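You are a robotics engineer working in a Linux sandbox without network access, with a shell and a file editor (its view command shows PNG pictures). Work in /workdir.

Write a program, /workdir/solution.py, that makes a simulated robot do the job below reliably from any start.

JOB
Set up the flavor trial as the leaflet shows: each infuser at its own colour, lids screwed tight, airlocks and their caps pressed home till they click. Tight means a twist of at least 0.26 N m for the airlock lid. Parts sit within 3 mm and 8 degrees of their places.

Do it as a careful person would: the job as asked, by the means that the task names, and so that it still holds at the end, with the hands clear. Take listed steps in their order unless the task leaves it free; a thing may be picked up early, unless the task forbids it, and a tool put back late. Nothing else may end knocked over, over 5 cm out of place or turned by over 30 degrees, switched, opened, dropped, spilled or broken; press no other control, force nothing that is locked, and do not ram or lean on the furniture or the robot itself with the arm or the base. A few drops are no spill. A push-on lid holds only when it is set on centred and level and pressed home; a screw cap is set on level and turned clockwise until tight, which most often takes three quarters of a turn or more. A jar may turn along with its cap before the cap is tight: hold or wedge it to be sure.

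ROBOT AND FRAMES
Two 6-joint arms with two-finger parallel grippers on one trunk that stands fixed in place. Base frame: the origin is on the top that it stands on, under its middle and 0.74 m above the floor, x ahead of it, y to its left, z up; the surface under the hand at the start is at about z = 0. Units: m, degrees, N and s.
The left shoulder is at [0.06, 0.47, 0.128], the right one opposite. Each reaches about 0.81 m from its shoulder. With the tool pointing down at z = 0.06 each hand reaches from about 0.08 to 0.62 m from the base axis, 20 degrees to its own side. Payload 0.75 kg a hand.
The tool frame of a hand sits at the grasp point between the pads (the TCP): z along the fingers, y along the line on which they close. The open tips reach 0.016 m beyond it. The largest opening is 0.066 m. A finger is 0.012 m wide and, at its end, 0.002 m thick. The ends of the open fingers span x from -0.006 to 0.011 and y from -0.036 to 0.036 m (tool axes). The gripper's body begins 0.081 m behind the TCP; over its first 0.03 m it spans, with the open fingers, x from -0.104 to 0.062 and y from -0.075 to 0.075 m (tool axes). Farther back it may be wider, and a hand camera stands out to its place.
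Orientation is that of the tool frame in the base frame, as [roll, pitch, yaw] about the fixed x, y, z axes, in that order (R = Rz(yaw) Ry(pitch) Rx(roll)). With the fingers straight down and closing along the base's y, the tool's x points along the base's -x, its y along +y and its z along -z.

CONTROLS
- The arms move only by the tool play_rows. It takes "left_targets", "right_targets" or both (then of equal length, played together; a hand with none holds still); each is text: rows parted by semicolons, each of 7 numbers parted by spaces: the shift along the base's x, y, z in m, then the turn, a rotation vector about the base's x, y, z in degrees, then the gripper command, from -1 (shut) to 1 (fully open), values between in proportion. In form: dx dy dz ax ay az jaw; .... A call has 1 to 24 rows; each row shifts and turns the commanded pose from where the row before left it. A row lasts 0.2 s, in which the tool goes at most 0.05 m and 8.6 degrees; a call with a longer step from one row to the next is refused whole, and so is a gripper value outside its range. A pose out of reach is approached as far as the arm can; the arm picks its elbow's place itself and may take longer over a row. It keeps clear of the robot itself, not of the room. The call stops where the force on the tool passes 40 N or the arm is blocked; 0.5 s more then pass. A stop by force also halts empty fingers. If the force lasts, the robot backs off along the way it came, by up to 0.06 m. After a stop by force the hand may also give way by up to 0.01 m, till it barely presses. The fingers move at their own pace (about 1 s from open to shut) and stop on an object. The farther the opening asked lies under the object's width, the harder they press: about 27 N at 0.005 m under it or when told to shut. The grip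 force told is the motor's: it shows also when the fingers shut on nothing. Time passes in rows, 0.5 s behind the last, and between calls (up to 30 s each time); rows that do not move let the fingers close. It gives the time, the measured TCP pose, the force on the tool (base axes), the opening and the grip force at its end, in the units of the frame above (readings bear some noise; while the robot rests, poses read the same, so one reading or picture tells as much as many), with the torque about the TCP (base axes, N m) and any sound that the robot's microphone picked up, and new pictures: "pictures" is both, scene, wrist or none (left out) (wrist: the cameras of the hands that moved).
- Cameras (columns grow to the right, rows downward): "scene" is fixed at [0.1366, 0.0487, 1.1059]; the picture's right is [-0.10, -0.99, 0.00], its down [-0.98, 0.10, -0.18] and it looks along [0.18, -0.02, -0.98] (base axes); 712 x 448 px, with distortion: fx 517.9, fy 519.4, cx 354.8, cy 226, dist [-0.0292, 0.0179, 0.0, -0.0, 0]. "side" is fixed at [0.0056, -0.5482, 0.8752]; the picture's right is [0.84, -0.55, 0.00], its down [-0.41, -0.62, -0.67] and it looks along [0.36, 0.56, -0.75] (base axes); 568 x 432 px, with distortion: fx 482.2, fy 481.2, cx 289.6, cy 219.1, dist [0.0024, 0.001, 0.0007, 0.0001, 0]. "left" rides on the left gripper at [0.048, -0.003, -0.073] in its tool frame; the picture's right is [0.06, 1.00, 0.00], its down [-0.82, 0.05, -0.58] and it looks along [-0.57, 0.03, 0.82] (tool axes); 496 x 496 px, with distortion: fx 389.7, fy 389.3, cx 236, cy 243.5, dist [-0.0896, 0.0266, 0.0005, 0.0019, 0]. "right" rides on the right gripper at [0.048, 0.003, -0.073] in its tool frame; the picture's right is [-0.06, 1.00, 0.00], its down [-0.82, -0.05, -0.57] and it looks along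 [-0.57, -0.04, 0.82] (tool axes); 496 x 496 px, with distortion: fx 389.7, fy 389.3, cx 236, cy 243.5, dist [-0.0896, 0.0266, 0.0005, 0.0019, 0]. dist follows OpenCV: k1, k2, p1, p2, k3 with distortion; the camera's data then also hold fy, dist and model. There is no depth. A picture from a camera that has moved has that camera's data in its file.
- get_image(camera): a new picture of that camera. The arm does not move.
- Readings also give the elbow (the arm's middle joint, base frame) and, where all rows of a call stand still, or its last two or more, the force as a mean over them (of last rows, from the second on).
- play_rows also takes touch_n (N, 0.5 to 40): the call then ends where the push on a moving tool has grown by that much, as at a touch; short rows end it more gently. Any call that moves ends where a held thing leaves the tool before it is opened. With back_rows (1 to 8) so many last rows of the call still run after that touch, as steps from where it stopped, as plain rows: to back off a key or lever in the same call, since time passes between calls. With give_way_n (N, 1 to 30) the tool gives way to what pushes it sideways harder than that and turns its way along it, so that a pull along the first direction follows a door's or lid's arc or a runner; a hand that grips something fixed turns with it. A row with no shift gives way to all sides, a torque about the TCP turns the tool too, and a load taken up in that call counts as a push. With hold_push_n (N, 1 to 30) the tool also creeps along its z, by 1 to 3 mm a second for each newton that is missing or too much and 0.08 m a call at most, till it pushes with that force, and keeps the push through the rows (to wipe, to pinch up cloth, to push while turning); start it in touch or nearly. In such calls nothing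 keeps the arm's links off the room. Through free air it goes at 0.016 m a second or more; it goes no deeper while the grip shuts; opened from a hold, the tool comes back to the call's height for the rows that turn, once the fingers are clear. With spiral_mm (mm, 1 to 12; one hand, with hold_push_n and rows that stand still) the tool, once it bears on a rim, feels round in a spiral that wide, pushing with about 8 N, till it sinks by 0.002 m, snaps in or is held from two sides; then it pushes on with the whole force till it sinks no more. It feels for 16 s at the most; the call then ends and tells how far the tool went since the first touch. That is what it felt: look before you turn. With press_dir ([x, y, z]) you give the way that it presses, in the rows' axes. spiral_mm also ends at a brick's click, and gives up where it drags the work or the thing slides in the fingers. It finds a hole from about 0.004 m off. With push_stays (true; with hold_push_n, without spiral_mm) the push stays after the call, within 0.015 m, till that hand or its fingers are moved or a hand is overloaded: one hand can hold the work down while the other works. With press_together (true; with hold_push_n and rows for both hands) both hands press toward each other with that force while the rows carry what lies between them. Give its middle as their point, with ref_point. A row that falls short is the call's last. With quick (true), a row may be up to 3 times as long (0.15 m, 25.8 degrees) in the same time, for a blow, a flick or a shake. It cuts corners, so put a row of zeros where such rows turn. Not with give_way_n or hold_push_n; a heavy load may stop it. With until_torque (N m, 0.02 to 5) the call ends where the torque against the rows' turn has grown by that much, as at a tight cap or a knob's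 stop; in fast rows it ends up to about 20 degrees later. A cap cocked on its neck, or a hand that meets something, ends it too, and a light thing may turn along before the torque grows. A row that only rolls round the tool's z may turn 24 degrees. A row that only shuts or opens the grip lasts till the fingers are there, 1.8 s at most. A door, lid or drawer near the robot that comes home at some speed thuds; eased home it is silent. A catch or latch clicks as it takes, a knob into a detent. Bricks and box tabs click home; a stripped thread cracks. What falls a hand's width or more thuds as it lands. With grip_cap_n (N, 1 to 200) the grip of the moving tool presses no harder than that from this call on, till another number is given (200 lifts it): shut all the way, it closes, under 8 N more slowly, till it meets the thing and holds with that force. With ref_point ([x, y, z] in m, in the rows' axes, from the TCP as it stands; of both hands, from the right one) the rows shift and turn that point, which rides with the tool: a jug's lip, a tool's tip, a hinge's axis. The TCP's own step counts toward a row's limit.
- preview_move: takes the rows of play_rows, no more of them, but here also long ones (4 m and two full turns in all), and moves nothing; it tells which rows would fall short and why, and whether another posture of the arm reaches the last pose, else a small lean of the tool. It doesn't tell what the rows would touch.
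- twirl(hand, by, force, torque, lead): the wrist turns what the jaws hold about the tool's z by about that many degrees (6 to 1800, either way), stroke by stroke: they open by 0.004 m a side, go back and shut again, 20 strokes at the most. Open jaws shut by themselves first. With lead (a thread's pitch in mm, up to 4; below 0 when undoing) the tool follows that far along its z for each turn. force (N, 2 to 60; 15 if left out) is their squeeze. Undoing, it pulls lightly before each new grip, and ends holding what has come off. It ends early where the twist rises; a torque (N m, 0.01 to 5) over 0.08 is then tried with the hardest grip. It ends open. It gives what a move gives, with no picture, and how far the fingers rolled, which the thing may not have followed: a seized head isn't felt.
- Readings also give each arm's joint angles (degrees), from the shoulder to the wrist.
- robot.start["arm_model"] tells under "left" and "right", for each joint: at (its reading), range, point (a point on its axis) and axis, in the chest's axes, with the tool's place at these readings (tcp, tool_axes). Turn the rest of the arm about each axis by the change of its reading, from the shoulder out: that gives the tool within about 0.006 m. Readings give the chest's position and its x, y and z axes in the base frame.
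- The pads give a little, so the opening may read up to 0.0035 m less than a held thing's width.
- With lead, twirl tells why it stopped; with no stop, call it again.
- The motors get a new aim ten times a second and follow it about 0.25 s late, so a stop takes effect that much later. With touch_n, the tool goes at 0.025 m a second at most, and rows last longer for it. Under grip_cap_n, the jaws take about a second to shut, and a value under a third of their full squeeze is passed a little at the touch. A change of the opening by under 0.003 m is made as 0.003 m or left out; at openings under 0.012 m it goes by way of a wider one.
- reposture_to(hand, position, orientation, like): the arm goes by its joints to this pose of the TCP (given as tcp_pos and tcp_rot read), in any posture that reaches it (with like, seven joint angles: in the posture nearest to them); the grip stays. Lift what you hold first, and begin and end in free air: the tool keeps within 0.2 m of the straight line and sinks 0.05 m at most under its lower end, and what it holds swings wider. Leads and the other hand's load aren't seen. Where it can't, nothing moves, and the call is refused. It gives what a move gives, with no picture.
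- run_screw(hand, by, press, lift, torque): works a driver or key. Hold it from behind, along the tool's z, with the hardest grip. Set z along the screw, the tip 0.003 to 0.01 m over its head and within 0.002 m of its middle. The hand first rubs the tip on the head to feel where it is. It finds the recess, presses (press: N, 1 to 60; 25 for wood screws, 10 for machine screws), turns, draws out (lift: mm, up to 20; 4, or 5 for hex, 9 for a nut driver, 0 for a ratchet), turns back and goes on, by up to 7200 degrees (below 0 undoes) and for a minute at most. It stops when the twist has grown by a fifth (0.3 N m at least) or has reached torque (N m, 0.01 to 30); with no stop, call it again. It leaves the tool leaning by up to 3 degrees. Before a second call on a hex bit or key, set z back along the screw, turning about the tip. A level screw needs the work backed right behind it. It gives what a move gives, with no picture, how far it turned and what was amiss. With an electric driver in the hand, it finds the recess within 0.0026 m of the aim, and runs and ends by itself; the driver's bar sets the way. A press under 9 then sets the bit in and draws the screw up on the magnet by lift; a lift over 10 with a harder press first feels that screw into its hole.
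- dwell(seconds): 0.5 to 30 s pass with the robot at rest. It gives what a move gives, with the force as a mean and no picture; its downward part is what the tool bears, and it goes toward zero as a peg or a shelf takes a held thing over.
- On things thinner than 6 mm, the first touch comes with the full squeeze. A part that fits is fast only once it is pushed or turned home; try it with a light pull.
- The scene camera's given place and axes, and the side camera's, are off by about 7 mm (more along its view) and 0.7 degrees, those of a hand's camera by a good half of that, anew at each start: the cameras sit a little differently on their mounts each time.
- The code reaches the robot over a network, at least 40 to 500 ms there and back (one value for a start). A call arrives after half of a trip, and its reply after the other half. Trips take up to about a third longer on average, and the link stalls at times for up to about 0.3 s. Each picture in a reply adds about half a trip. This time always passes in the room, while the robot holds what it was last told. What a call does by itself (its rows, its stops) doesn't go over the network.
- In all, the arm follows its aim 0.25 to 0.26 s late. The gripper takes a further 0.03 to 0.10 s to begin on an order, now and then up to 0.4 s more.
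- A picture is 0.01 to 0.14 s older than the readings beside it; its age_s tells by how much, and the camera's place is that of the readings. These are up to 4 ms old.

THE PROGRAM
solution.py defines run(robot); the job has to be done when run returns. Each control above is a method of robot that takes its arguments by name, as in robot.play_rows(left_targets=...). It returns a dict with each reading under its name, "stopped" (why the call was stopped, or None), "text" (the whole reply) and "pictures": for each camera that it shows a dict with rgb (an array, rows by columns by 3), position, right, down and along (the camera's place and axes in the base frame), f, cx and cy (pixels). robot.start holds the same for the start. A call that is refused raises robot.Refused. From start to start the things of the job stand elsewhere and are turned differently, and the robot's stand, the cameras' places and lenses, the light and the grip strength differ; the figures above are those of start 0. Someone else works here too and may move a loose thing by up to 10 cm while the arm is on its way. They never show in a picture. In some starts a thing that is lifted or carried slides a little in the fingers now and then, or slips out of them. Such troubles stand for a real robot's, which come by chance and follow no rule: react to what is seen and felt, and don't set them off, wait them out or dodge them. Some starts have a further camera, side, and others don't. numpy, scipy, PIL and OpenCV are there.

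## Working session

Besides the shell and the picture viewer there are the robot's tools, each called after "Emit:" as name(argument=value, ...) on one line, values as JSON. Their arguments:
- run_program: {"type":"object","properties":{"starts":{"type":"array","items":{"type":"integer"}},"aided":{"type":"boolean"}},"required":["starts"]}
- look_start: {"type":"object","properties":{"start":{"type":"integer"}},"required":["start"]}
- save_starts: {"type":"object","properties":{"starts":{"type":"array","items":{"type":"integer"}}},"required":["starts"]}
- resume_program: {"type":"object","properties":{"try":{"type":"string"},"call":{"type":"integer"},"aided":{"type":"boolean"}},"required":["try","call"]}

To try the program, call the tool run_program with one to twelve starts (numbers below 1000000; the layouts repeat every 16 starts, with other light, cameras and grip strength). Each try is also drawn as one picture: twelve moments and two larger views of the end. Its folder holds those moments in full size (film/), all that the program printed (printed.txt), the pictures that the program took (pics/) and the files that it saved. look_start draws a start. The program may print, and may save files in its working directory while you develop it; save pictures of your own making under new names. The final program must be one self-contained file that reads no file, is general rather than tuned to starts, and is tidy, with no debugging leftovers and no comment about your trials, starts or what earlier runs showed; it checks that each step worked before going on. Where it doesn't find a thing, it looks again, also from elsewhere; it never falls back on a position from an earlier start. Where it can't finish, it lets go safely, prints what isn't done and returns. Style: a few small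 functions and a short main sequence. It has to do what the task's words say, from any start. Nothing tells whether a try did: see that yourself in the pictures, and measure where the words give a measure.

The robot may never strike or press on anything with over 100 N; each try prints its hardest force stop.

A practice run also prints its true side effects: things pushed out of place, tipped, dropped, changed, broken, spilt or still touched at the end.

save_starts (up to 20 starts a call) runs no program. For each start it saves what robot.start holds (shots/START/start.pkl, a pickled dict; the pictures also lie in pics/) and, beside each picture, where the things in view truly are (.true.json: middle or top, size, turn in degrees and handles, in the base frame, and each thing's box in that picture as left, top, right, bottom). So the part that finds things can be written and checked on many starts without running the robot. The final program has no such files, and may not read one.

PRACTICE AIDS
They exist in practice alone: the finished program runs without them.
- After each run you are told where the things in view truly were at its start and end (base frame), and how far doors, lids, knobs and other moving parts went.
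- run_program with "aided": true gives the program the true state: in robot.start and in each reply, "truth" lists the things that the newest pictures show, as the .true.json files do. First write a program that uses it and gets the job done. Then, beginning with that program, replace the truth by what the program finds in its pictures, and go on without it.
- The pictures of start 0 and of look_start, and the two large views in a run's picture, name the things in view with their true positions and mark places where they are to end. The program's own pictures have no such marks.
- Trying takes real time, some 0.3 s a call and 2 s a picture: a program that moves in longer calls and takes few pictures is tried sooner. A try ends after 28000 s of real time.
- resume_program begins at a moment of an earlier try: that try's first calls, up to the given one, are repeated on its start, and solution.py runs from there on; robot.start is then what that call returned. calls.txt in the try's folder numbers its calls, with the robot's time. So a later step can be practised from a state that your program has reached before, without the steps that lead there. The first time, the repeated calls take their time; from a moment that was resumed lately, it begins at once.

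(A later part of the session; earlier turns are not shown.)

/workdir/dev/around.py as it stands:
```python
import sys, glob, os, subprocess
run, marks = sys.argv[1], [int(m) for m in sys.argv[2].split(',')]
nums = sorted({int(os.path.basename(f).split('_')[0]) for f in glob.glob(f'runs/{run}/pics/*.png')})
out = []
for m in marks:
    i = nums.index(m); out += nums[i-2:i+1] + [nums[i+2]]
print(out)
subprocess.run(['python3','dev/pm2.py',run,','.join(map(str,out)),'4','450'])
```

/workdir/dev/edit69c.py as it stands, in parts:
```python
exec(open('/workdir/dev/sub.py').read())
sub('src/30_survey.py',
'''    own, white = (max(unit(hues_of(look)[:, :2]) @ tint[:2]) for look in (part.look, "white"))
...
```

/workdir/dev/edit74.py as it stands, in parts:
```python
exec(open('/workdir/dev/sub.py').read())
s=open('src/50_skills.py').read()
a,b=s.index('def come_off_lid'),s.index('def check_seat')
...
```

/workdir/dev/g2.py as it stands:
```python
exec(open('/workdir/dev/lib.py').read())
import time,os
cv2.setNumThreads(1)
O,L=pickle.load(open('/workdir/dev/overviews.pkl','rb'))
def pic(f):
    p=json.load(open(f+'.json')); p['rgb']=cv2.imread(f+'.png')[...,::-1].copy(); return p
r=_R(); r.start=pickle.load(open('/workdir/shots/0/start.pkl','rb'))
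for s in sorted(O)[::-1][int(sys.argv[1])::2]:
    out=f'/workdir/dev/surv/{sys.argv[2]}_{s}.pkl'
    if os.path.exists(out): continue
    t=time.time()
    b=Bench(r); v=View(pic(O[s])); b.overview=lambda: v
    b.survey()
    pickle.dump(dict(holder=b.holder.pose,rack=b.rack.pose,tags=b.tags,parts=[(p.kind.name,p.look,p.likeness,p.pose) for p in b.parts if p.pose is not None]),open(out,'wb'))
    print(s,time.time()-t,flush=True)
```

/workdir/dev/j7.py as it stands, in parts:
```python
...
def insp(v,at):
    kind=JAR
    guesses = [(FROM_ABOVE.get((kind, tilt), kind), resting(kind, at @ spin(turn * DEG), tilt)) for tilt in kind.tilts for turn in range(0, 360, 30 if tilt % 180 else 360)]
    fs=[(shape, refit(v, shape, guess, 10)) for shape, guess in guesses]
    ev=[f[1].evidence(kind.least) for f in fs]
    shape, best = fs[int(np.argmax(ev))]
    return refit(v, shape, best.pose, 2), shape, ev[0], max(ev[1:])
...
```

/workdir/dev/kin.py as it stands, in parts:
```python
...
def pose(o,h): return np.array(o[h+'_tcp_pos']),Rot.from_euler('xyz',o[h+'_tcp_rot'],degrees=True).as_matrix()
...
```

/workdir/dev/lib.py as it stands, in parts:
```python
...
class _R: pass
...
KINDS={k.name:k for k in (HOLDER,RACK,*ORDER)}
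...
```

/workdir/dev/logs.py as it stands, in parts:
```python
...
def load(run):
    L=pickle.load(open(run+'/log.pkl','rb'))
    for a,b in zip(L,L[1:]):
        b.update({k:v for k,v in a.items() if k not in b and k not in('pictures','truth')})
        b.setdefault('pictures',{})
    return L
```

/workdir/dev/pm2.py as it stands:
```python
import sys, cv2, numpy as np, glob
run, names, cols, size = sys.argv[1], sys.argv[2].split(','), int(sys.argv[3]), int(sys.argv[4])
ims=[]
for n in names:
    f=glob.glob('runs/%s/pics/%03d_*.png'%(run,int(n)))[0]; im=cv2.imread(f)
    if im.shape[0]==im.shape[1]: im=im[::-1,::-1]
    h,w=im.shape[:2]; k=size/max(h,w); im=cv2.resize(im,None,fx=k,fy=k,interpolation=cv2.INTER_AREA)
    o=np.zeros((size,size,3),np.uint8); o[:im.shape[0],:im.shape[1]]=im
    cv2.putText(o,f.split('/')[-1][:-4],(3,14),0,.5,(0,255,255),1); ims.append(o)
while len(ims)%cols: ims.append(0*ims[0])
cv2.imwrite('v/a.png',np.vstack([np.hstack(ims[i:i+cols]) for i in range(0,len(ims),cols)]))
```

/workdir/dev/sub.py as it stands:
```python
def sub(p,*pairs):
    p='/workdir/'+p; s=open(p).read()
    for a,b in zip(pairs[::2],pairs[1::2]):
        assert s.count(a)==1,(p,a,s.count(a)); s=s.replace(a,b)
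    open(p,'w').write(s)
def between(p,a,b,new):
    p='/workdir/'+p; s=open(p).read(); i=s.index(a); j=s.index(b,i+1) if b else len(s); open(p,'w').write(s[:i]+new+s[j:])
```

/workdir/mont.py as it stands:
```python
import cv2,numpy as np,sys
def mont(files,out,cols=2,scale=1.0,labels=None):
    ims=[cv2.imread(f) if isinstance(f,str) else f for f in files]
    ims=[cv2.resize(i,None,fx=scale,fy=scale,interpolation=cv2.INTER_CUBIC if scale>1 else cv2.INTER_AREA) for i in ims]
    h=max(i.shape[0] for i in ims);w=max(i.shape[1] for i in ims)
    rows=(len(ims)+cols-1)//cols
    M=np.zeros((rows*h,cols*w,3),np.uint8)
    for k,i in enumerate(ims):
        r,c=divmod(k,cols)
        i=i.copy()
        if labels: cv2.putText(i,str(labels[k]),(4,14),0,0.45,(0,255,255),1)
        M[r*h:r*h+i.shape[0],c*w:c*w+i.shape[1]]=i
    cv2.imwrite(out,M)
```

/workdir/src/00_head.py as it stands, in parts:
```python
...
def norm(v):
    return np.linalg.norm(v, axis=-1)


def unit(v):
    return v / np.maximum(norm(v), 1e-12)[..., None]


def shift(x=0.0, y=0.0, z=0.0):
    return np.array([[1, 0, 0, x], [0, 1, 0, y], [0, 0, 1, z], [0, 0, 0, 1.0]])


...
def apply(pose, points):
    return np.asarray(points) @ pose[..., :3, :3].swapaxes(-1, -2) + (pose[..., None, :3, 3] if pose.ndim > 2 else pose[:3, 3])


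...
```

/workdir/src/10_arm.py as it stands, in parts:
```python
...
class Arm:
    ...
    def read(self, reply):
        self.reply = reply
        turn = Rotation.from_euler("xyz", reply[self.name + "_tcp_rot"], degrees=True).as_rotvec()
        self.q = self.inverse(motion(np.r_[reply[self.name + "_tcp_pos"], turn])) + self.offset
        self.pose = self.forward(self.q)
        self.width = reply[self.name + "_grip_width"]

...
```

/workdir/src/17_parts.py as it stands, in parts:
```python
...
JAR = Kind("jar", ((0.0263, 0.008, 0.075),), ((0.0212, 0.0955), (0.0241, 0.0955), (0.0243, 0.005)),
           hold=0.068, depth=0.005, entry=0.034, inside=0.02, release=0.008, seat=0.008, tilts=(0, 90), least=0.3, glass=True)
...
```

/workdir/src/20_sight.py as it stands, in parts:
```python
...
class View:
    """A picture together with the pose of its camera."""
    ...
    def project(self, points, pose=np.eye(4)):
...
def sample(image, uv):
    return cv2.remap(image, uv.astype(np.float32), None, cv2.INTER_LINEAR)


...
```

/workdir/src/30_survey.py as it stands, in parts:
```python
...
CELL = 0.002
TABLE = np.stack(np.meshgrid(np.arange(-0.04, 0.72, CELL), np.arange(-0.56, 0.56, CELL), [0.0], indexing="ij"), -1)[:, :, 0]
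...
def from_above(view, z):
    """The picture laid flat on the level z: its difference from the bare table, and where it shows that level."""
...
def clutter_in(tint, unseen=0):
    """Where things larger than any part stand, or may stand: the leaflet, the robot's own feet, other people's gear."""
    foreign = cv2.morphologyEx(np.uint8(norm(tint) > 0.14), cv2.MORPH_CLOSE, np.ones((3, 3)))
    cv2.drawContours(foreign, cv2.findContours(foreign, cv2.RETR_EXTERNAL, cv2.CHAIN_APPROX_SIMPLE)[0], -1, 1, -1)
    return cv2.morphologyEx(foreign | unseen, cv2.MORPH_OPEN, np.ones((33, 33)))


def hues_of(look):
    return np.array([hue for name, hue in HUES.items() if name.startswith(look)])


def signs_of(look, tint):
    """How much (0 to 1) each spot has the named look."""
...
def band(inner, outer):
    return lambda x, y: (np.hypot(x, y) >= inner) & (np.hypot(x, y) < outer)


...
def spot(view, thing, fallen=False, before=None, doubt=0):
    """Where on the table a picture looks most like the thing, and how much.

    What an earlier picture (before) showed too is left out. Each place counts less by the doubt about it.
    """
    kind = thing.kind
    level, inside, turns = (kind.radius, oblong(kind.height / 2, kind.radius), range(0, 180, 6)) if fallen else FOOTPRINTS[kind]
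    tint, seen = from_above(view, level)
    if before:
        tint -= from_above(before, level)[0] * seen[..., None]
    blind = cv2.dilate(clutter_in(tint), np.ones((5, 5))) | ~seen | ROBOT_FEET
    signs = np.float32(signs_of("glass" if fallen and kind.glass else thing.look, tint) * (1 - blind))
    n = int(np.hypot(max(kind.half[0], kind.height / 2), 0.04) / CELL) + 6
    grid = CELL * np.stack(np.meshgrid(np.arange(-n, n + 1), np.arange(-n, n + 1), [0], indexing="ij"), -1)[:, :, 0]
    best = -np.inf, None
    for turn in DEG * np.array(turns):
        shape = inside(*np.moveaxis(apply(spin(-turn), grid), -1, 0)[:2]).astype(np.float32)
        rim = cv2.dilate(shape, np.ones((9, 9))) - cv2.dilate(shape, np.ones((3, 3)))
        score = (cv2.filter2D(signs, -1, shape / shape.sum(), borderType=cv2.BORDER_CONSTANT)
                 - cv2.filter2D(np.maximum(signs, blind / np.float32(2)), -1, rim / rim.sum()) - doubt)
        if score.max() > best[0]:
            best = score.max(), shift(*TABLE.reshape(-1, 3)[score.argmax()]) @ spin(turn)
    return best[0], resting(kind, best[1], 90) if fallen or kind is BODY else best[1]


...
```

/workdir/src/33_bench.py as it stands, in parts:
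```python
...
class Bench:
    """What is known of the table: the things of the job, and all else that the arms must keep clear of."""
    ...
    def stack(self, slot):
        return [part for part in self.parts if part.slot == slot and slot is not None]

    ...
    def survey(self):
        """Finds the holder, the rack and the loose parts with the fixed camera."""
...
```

```bash
cd /workdir && cat > dev/h3.py <<'E'
exec(open('/workdir/dev/lib.py').read())
np.set_printoptions(precision=2)
O,L=pickle.load(open('/workdir/dev/overviews2.pkl','rb'))
n=int(np.hypot(.0475,.04)/CELL)+6
g=CELL*np.stack(np.meshgrid(np.arange(-n,n+1),np.arange(-n,n+1),indexing='ij'),-1)
shape=band(0.021,0.0255)(g[...,0],g[...,1]).astype(np.float32)
rim=cv2.dilate(shape,np.ones((9,9)))-cv2.dilate(shape,np.ones((3,3)))
rows=[]
for s in sorted(O):
    R=pickle.load(open(f'/workdir/dev/surv/old_{s}.pkl','rb')); z=np.load(f'/workdir/dev/jarmaps/{s}.npz'); signs,blind=np.float32(z['signs']),z['blind']
    h=[t for t in L[s%16] if 'holder' in t['name']][0]; off=np.array(h['centre'][:2])-R['holder'][:2,3]
    J=np.array([t['centre'][:2] for t in L[s%16] if t['name']=='trial jar'])-off
    base=cv2.filter2D(signs,-1,shape/shape.sum(),borderType=0)-cv2.filter2D(np.maximum(signs,blind/np.float32(2)),-1,rim/rim.sum())
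    u=unit(g).astype(np.float32)
    lop=np.hypot(*[cv2.filter2D(signs,-1,shape*u[...,k]/shape.sum(),borderType=0) for k in (0,1)])
    D=np.array([norm(TABLE[...,:2]-j) for j in J])
    out=[]
    for k in (0,.5,1,1.5):
        sc=base-k*lop
        true=min(sc[d<.03].max() for d in D); false=sc[D.min(0)>.05].max()
        out+= [true,false]
    rows.append([s,len(J),*out])
rows=np.array(rows)
for i,k in enumerate((0,.5,1,1.5)):
    t,f=rows[:,2+2*i],rows[:,3+2*i]; print(k,'wrong',(t<f).sum(),rows[t<f,0],'true',np.percentile(t,[0,1,5,25,50]),'false',np.percentile(f,[50,95,100]))
print(rows[np.argsort(rows[:,2]-rows[:,3])[:22]])
E
timeout 500 python3 dev/h3.py
```

```text
0 wrong 2 [336. 340.] true [0.27 0.33 0.44 0.67 0.74] false [0.28 0.32 0.35]
0.5 wrong 0 [] true [0.19 0.23 0.33 0.62 0.71] false [0.14 0.18 0.26]
1 wrong 0 [] true [0.05 0.19 0.26 0.57 0.67] false [0.03 0.12 0.25]
1.5 wrong 1 [94.] true [-0.01  0.12  0.23  0.54  0.62] false [0.01 0.11 0.24]
[[340.     3.     0.27   0.3    0.23   0.16   0.2    0.03   0.17   0.01]
 [336.     3.     0.28   0.32   0.23   0.17   0.21   0.04   0.21   0.01]
 [ 94.     3.     0.33   0.27   0.19   0.12   0.05   0.02  -0.01   0.02]
 [130.     3.     0.38   0.31   0.3    0.16   0.27   0.03   0.25   0.01]
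 [141.     3.     0.39   0.31   0.27   0.17   0.19   0.03   0.12   0.01]
 [196.     3.     0.4    0.31   0.29   0.16   0.26   0.04   0.25   0.01]
 [118.     3.     0.38   0.28   0.28   0.14   0.21   0.06   0.18   0.03]
 [124.     3.     0.33   0.22   0.21   0.11   0.11   0.01   0.04   0.  ]
 [148.     3.     0.43   0.31   0.32   0.16   0.24   0.03   0.2    0.01]
 [269.     3.     0.43   0.3    0.33   0.17   0.26   0.03   0.23   0.01]
 [ 68.     3.     0.43   0.3    0.31   0.17   0.21   0.04   0.14   0.01]
 [310.     3.     0.47   0.31   0.38   0.17   0.3    0.08   0.26   0.08]
 [ 43.     3.     0.45   0.29   0.36   0.14   0.27   0.02   0.23   0.01]
 [ 78.     3.     0.48   0.32   0.38   0.17   0.33   0.04   0.29   0.  ]
 [318.     3.     0.47   0.31   0.37   0.16   0.3    0.03   0.25   0.01]
 [ 32.     3.     0.49   0.33   0.45   0.18   0.42   0.06   0.39   0.05]
 [324.     3.     0.49   0.31   0.42   0.17   0.36   0.04   0.3    0.01]
 [174.     3.     0.48   0.3    0.39   0.17   0.33   0.12   0.32   0.11]
 [126.     3.     0.44   0.26   0.33   0.13   0.25   0.03   0.17   0.01]
 [276.     3.     0.51   0.31   0.51   0.16   0.5    0.04   0.49   0.02]
 [114.     3.     0.52   0.31   0.49   0.16   0.46   0.03   0.44   0.01]
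 [204.     3.     0.46   0.24   0.36   0.12   0.3    0.03   0.23   0.03]]
```

```bash
cd /workdir && ls runs/075_start346/pics | grep png | sort -n | awk -F_ '$1>800 && $1<900' | tr '\n' ' '; L=$(ls runs/075_start346/pics | grep png | sort -n | awk -F_ '$1>815 && $1<885 {printf "%s,",$1+0}' | sed 's/,$//'); echo $L; timeout 100 python3 dev/pm2.py 075_start346 $L 4 420; cp v/a.png v/c.png
timeout 100 python3 dev/around.py 075_start337 806 && cp v/a.png v/a1.png; timeout 100 python3 dev/around.py 075_start342 950 && cp v/a.png v/a2.png; timeout 100 python3 dev/around.py 075_start344 315 && cp v/a.png v/a3.png; python3 -c "
import cv2,numpy as np
cv2.imwrite('v/b.png',np.vstack([cv2.imread(f'v/a{i}.png') for i in (1,2,3)]))"
```

```text
802_left.png 806_left.png 810_left.png 827_right.png 831_right.png 837_right.png 843_scene.png 846_right.png 851_right.png 857_scene.png 860_right.png 866_right.png 873_right.png 888_left.png 893_left.png 898_left.png 827,831,837,843,846,851,857,860,866,873
[782, 799, 806, 811]
[940, 944, 950, 954]
[302, 308, 315, 319]
```

View /workdir/v/c.png

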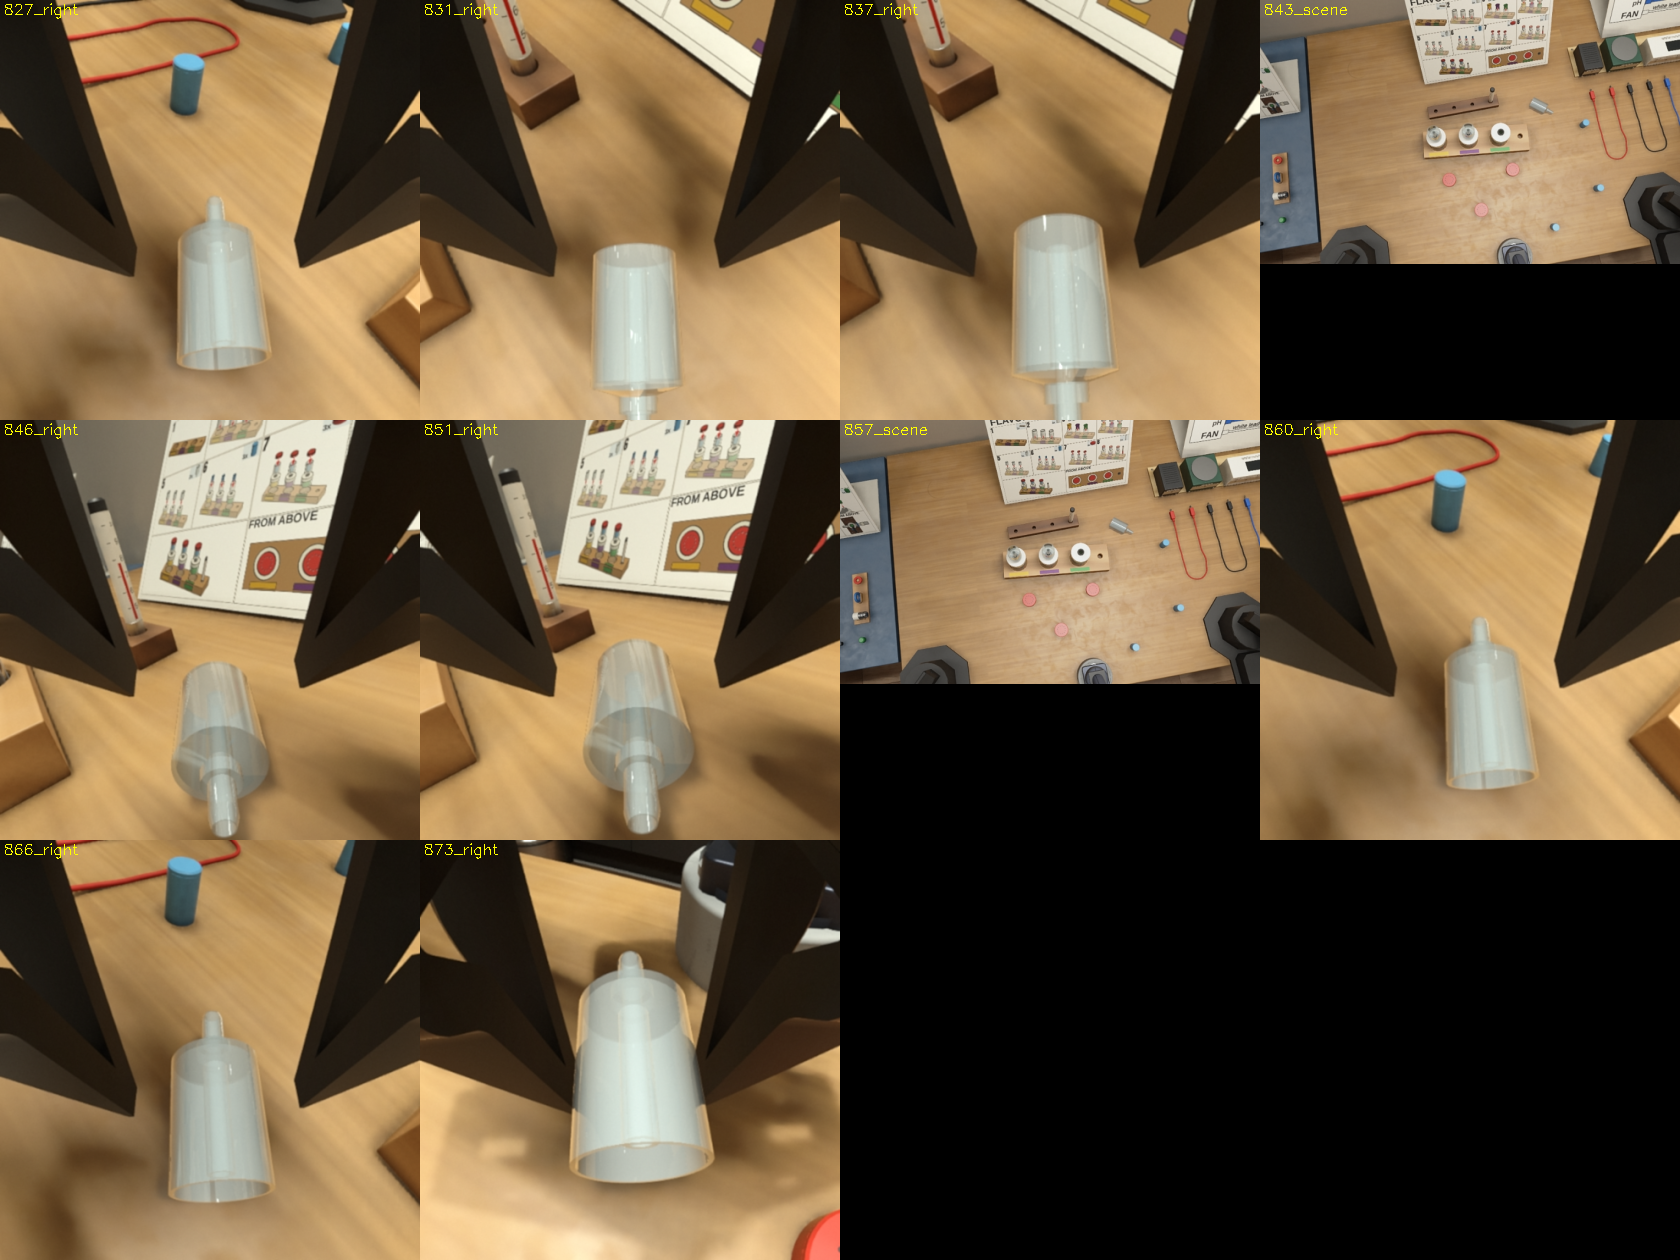

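View /workdir/v/b.png

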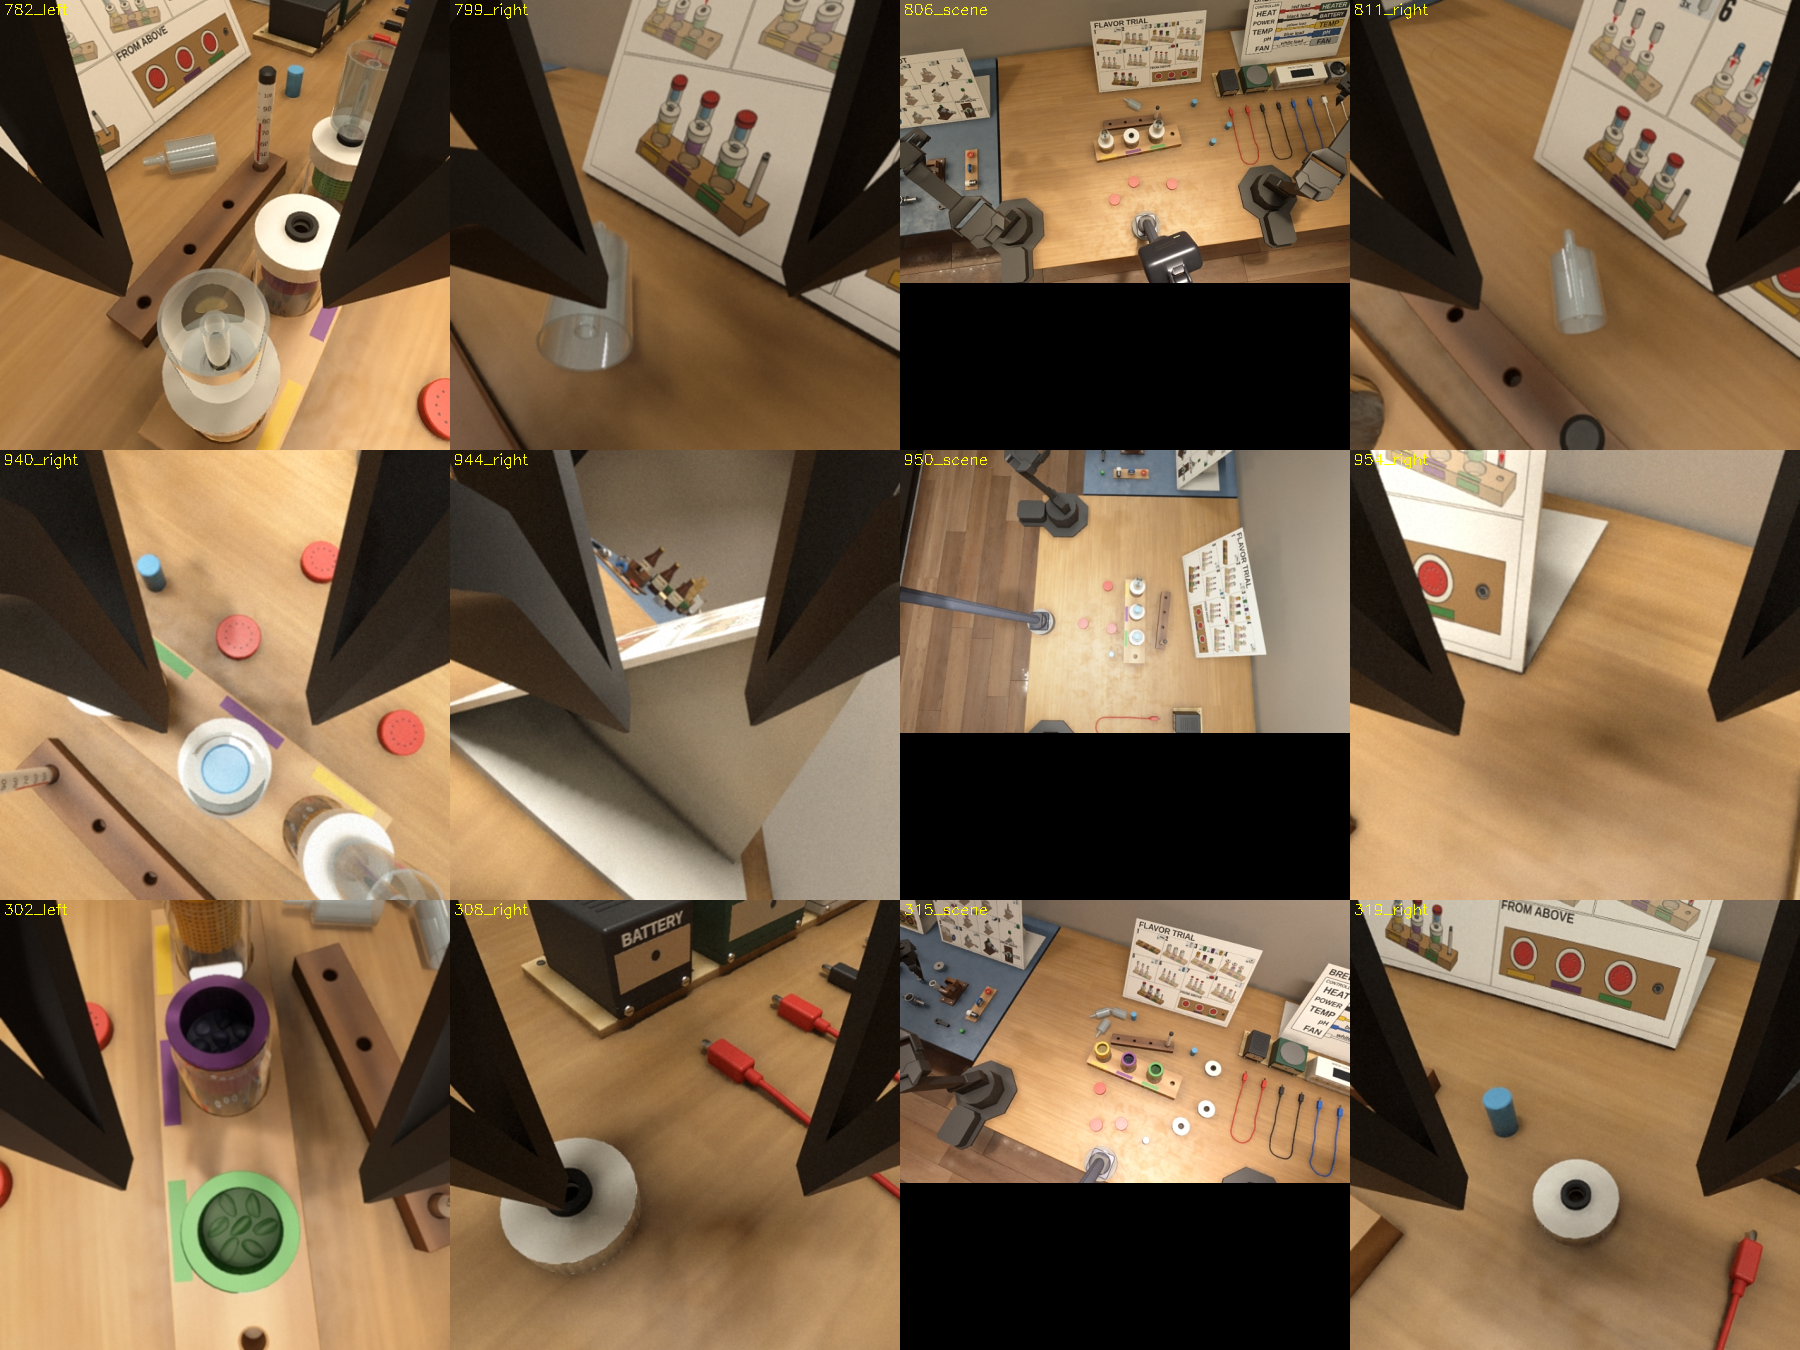

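```bash
cd /workdir && L=$(ls runs/075_start342/pics | grep png | sort -n | awk -F_ '($1>66 && $1<135) || ($1>942 && $1<990) {printf "%s,",$1+0}' | sed 's/,$//'); echo $L; timeout 100 python3 dev/pm2.py 075_start342 $L 5 380; for n in 944 954; do cat runs/075_start342/pics/${n}_right.json; echo; done
cat > dev/h4.py <<'E'
exec(open('/workdir/dev/lib.py').read())
np.set_printoptions(precision=3)
def pic(f):
    p=json.load(open(f+'.json')); p['rgb']=cv2.imread(f+'.png')[...,::-1].copy(); return p
r=_R(); r.start=pickle.load(open('/workdir/shots/0/start.pkl','rb'))
b=Bench(r); v=View(pic(f'/workdir/runs/075_start342/pics/067_scene')); b.overview=lambda: v
b.survey()
for p in b.parts:
    if p.pose is not None: print(p.kind.name,p.look,'%.2f'%p.likeness,p.pose[:3,3])
tint,seen=from_above(v,0.022)
cv2.imwrite('v/b.png',cv2.resize(np.hstack([sample(v.rgb,v.project(TABLE,shift(z=.022)))[...,::-1],np.dstack([np.uint8(255*signs_of('blue',tint)),np.uint8(80*(b.clutter>0)),np.uint8(255*signs_of('white',tint))])])[::-1,::-1],None,fx=1.6,fy=1.6))
E
timeout 200 python3 dev/h4.py
```

```text
67,72,79,88,91,98,103,106,114,118,123,944,950,951,954,957,965,968,975,987
{"position": [0.6611, -0.2442, 0.112], "right": [-0.7033, -0.1346, -0.698], "down": [-0.7107, 0.1566, 0.6859], "along": [0.0169, 0.9784, -0.2059], "f": 389.7, "cx": 236.0, "cy": 243.5, "fy": 389.3, "dist": [-0.0896, 0.0266, 0.0005, 0.0019, 0], "model": "radial", "age_s": 0.045}
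{"position": [0.5074, -0.2186, 0.2061], "right": [-0.395, 0.9176, -0.0443], "down": [0.7378, 0.3456, 0.5799], "along": [0.5474, 0.1964, -0.8135], "f": 389.7, "cx": 236.0, "cy": 243.5, "fy": 389.3, "dist": [-0.0896, 0.0266, 0.0005, 0.0019, 0], "model": "radial", "age_s": 0.029}
lid white 0.97 [ 0.16  -0.156  0.   ]
lid white 0.97 [ 0.264 -0.24   0.   ]
lid white 0.94 [ 0.468 -0.148  0.   ]
infuser yellow 0.69 [0.49  0.328 0.   ]
infuser purple 0.73 [0.228 0.286 0.   ]
infuser green 0.77 [0.386 0.296 0.   ]
airlock cap red 0.98 [0.25  0.152 0.   ]
airlock cap red 0.96 [ 0.154 -0.002  0.   ]
airlock cap red 0.96 [ 0.268 -0.022  0.   ]
airlock body white 0.93 [ 0.519 -0.208  0.018]
airlock body white 0.91 [0.328 0.268 0.018]
airlock body white 0.82 [0.171 0.092 0.018]
airlock bell blue 0.98 [ 0.442 -0.28   0.   ]
airlock bell blue 0.92 [ 0.39 -0.25  0.  ]
airlock bell blue 0.43 [ 0.27  -0.122  0.   ]
jar thin line 0.85 [0.26  0.466 0.   ]
jar thin line 0.80 [0.496 0.21  0.   ]
jar thin line 0.80 [0.12  0.222 0.   ]
```

View /workdir/v/a.png

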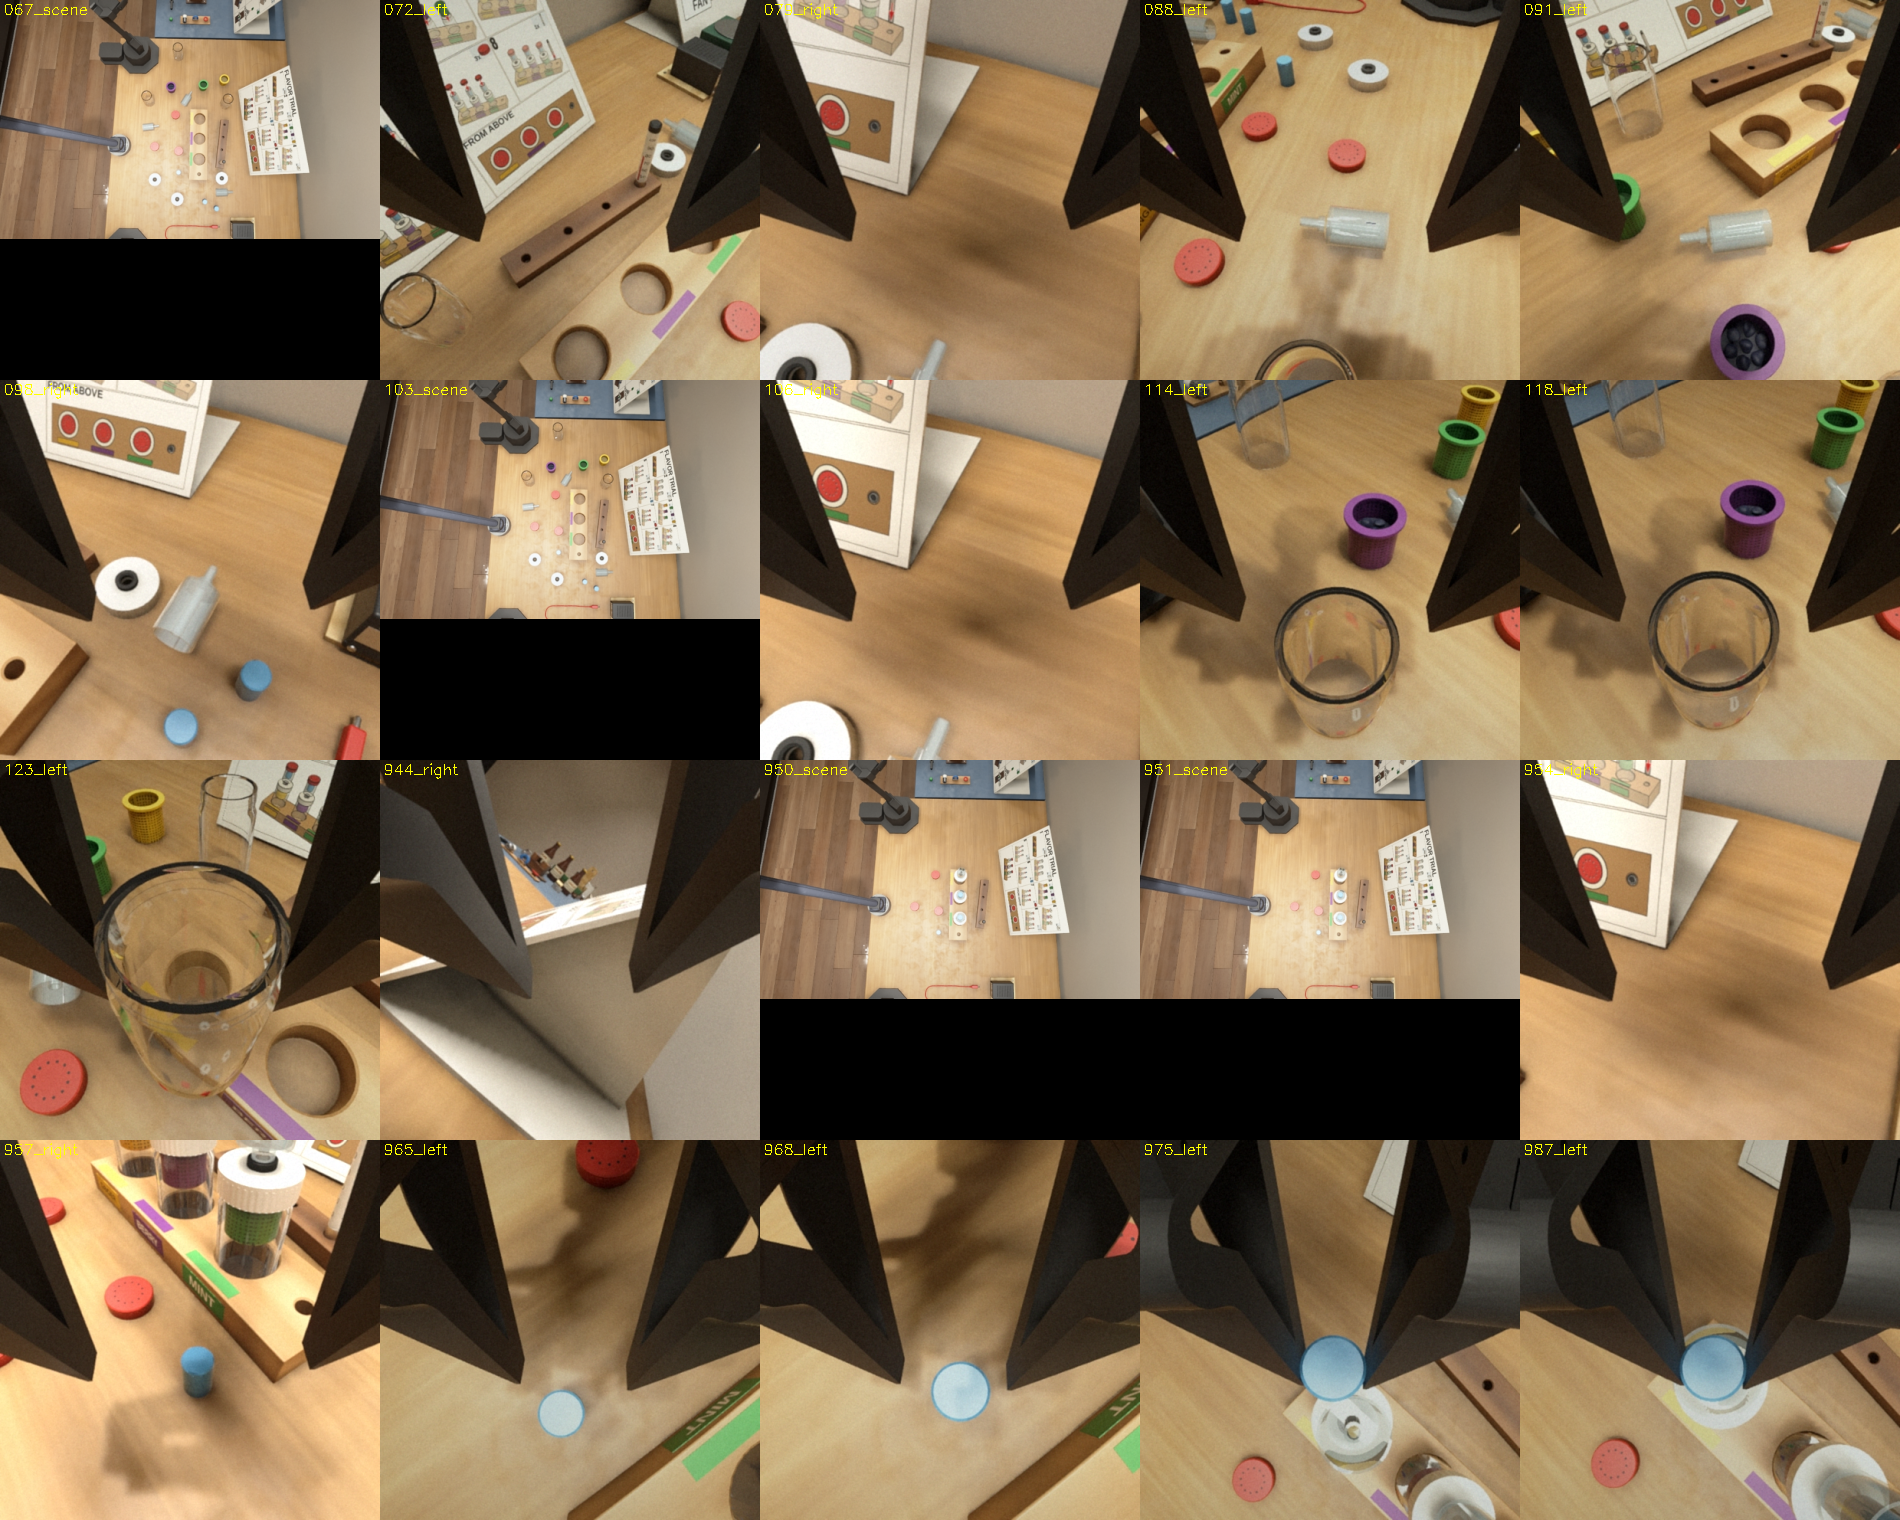

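View /workdir/v/b.png

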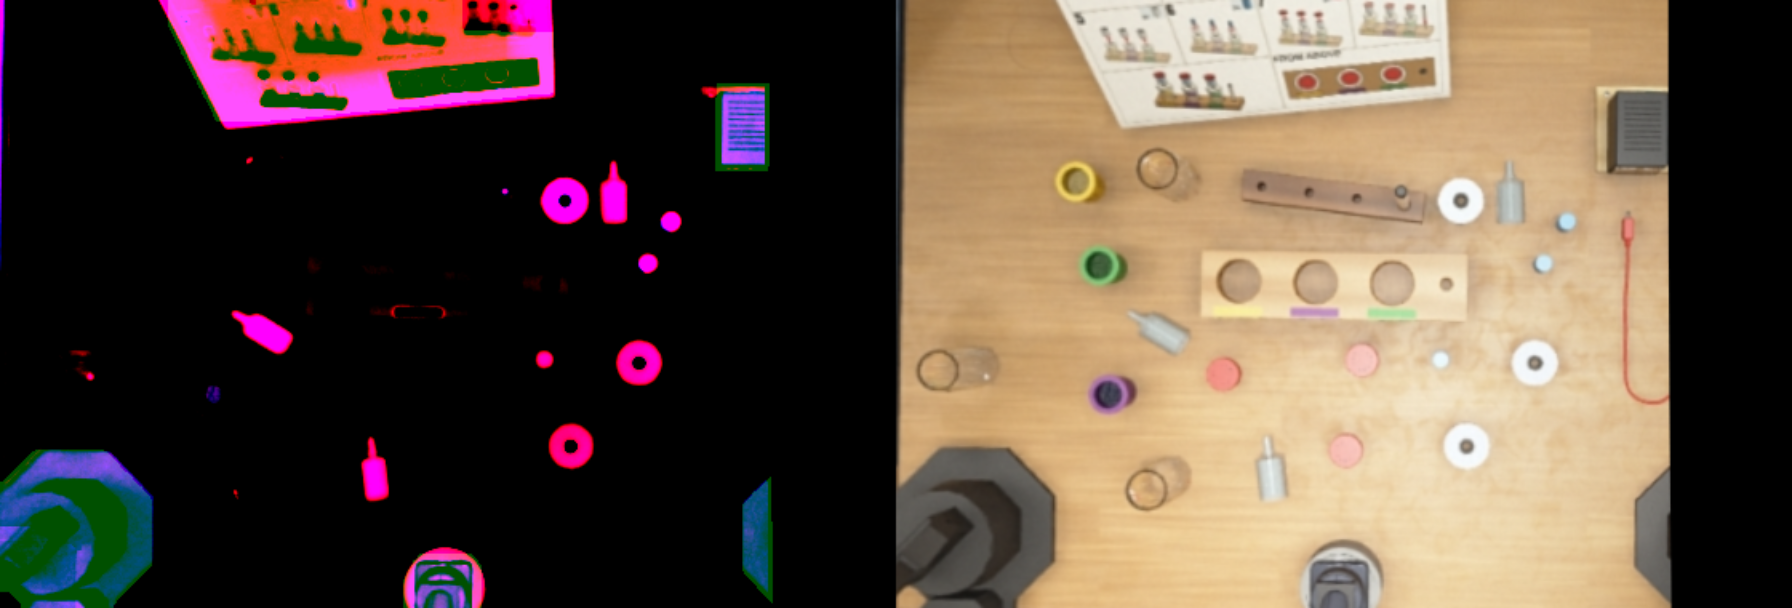

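```bash
cd /workdir && cat > dev/h5.py <<'E'
exec(open('/workdir/dev/lib.py').read())
np.set_printoptions(precision=2)
I=pickle.load(open('/workdir/dev/insp.pkl','rb'))
from collections import Counter
print(Counter(i['kind'] for i in I))
for i in I:
    if i['kind']=='airlock bell':
        t=np.median(i['px'],0); own,white=(max(unit(hues_of(l)[:,:2])@t[:2]) for l in ('blue','white'))
        print(i['d'],i['n'],'match %.2f err %.3f'%(i['match'],i['err']),t,'own %.2f white %.2f'%(own,white),i['c'])
E
timeout 100 python3 dev/h5.py
cat > dev/h6.py <<'E'
exec(open('/workdir/dev/lib.py').read())
np.set_printoptions(precision=3)
O,L=pickle.load(open('/workdir/dev/overviews2.pkl','rb'))
tag=sys.argv[1]
R={s:pickle.load(open(f'/workdir/dev/surv/{tag}_{s}.pkl','rb')) for s in O}
def mid(k,p): return apply(p,[0,0,KINDS[k].height/2])[:2]
def off(s):
    h=[t for t in L[s%16] if 'holder' in t['name']][0]; return np.array(h['centre'][:2])-R[s]['holder'][:2,3]
bad=0
for lay in range(16):
    S=[s for s in R if s%16==lay]
    P={}
    for s in S:
        for k,look,lk,p in R[s]['parts']: P.setdefault((k,look),[]).append((s,lk,mid(k,p)+off(s)))
    for key,items in P.items():
        X=np.array([i[2] for i in items])
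        for s,lk,c in items:
            support=(norm(X-c)<.025).sum()
            if support<len(S)*.5: print('layout',lay,'start',s,key,'likeness %.2f'%lk,c,'support',support,'of',len(S)); bad+=1
print(bad)
for k in KINDS:
    lk=np.array([p[2] for s in R for p in R[s]['parts'] if p[0]==k])
    if len(lk): print(k,np.percentile(lk,[0,1,5,25,50]),(lk<.55).sum())
E
timeout 100 python3 dev/h6.py old
```

```text
Counter({'airlock body': 454, 'jar': 126, 'infuser': 33, 'lid': 26, 'airlock cap': 24, 'thermometer': 21, 'airlock bell': 14})
047_start92 711 match 0.79 err 0.003 [-0.39 -0.26  0.06] own 0.47 white 0.44 [ 0.06 -0.34  0.02]
049_start112 857 match 0.69 err 0.005 [-0.65 -0.51  0.12] own 0.82 white 0.79 [-0.03 -0.17  0.01]
049_start114 801 match 0.65 err 0.003 [-0.62 -0.51  0.06] own 0.80 white 0.77 [ 0.26 -0.33  0.01]
049_start118 969 match 0.65 err 0.004 [-0.65 -0.45  0.06] own 0.78 white 0.74 [-0.02  0.09  0.01]
050_start138 65 match 0.77 err 0.003 [-0.49 -0.35  0.04] own 0.59 white 0.57 [ 0.06 -0.13  0.02]
051_start147 842 match 0.75 err 0.001 [-0.73 -0.62  0.07] own 0.96 white 0.93 [ 0.48 -0.16  0.01]
051_start147 1099 match 0.75 err 0.002 [-0.67 -0.49  0.08] own 0.82 white 0.79 [ 0.17 -0.01  0.01]
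051_start148 846 match 0.63 err 0.004 [-0.65 -0.53  0.07] own 0.84 white 0.81 [ 0.18 -0.09  0.01]
051_start150 830 match 0.46 err 0.003 [-0.62 -0.46  0.04] own 0.77 white 0.74 [ 0.3  -0.04  0.01]
051_start154 1134 match 0.66 err 0.006 [-0.6  -0.45  0.09] own 0.74 white 0.71 [ 0.24 -0.02  0.01]
051_start158 833 match 0.74 err 0.009 [-0.73 -0.62  0.05] own 0.95 white 0.93 [ 0.54 -0.22  0.01]
057_start219 744 match 0.74 err 0.006 [-0.66 -0.52  0.06] own 0.83 white 0.80 [ 0.22 -0.12  0.02]
060_start248 70 match 0.50 err 0.196 [-0.21 -0.3   0.13] own 0.36 white 0.37 [0.69 0.18 0.06]
060_start248 785 match 0.81 err 0.001 [-0.61 -0.49 -0.01] own 0.77 white 0.75 [ 0.11 -0.1   0.02]
layout 0 start 336 ('jar', 'thin line') likeness 0.32 [ 0.237 -0.494] support 1 of 16
layout 4 start 340 ('jar', 'thin line') likeness 0.30 [ 0.239 -0.497] support 1 of 16
layout 5 start 53 ('infuser', 'yellow') likeness 0.50 [0.485 0.394] support 2 of 16
layout 5 start 165 ('infuser', 'yellow') likeness 0.51 [0.49  0.396] support 6 of 16
layout 7 start 39 ('airlock body', 'white') likeness 0.44 [ 0.455 -0.343] support 2 of 13
layout 7 start 135 ('airlock body', 'white') likeness 0.56 [0.679 0.34 ] support 1 of 13
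layout 7 start 343 ('airlock body', 'white') likeness 0.46 [ 0.453 -0.339] support 2 of 13
layout 7 start 39 ('airlock bell', 'blue') likeness 0.55 [ 0.401 -0.027] support 2 of 13
layout 7 start 343 ('airlock bell', 'blue') likeness 0.55 [ 0.403 -0.029] support 2 of 13
layout 8 start 248 ('airlock bell', 'blue') likeness 0.39 [0.699 0.19 ] support 2 of 15
layout 8 start 328 ('airlock bell', 'blue') likeness 0.43 [0.693 0.187] support 2 of 15
layout 12 start 188 ('lid', 'white') likeness 0.51 [ 0.387 -0.176] support 1 of 12
layout 12 start 188 ('airlock body', 'white') likeness 0.34 [ 0.207 -0.388] support 1 of 12
layout 12 start 188 ('airlock bell', 'blue') likeness 0.52 [ 0.073 -0.136] support 1 of 12
14
jar [0.299 0.396 0.546 0.744 0.786] 34
infuser [0.403 0.501 0.553 0.637 0.698] 31
lid [0.509 0.817 0.878 0.938 0.966] 1
airlock body [0.341 0.468 0.714 0.832 0.882] 13
airlock bell [0.391 0.517 0.738 0.835 0.925] 8
airlock cap [0.734 0.924 0.942 0.963 0.971] 0
```

```bash
cd /workdir && python3 - <<'E'
exec(open('/workdir/dev/sub.py').read())
sub('src/30_survey.py',
'''    foreign = cv2.morphologyEx(np.uint8(norm(tint) > 0.14), cv2.MORPH_CLOSE, np.ones((3, 3)))
''','''    foreign = cv2.morphologyEx(np.uint8(norm(tint) > 0.14), cv2.MORPH_CLOSE, np.ones((3, 3)))
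    foreign[-1] = 1    # closes the outlines that run over the far edge
''',
'''                 - cv2.filter2D(np.maximum(signs, blind / np.float32(2)), -1, rim / rim.sum()) - doubt)
''','''                 - cv2.filter2D(np.maximum(signs, blind / np.float32(2)), -1, rim / rim.sum()) - doubt)
        if kind is JAR and not fallen:    # a rim shows all round, the bend of a lead on one side only
            score -= np.hypot(*(cv2.filter2D(signs, -1, shape / shape.sum() * unit(grid)[..., k]) for k in (0, 1))) / 2
''')
E
sed -i 's/overviews.pkl/overviews2.pkl/' dev/g2.py
python3 - <<'E'
import pickle,glob
O,L=pickle.load(open('/workdir/dev/overviews2.pkl','rb'))
O[342+1600]='/workdir/runs/075_start342/pics/067_scene'; O[342+3200]='/workdir/runs/075_start342/pics/103_scene'
pickle.dump((O,L),open('/workdir/dev/overviews2.pkl','wb'))
E
time (timeout 560 python3 dev/g2.py 0 v1 >/dev/null & timeout 560 python3 dev/g2.py 1 v1 > /dev/null; wait); ls dev/surv/v1_* | wc -l; timeout 100 python3 dev/h6.py v1
```

```text
124
real	9m20.019s
user	18m12.796s
sys	0m1.936s
Traceback (most recent call last):
  File "/workdir/dev/h6.py", line 5, in <module>
    R={s:pickle.load(open(f'/workdir/dev/surv/{tag}_{s}.pkl','rb')) for s in O}
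                     ~~~~^^^^^^^^^^^^^^^^^^^^^^^^^^^^^^^^^^^^^^^^^
FileNotFoundError: [Errno 2] No such file or directory: '/workdir/dev/surv/v1_32.pkl'
```

```bash
cd /workdir && (nohup timeout 700 python3 dev/g2.py 0 v1 >/dev/null 2>&1 &) ; (nohup timeout 700 python3 dev/g2.py 1 v1 > /dev/null 2>&1 &); sed -i "s/ for s in O}/ for s in O if os.path.exists(f'\/workdir\/dev\/surv\/{tag}_{s}.pkl')}/; 1a import os" dev/h6.py; timeout 100 python3 dev/h6.py v1
```

```text
layout 7 start 343 ('airlock body', 'white') likeness 0.46 [ 0.453 -0.339] support 1 of 9
layout 7 start 343 ('airlock bell', 'blue') likeness 0.55 [ 0.403 -0.029] support 1 of 9
layout 8 start 328 ('airlock bell', 'blue') likeness 0.28 [ 0.439 -0.479] support 1 of 8
layout 12 start 188 ('lid', 'white') likeness 0.51 [ 0.387 -0.176] support 1 of 7
layout 12 start 188 ('airlock body', 'white') likeness 0.34 [ 0.207 -0.388] support 1 of 7
layout 12 start 188 ('airlock bell', 'blue') likeness 0.52 [ 0.073 -0.136] support 1 of 7
6
jar [0.233 0.354 0.511 0.707 0.754] 22
infuser [0.403 0.509 0.556 0.648 0.707] 15
lid [0.509 0.813 0.865 0.937 0.966] 1
airlock body [0.341 0.446 0.728 0.833 0.884] 10
airlock bell [0.282 0.429 0.734 0.836 0.923] 6
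airlock cap [0.865 0.923 0.944 0.963 0.971] 0
```

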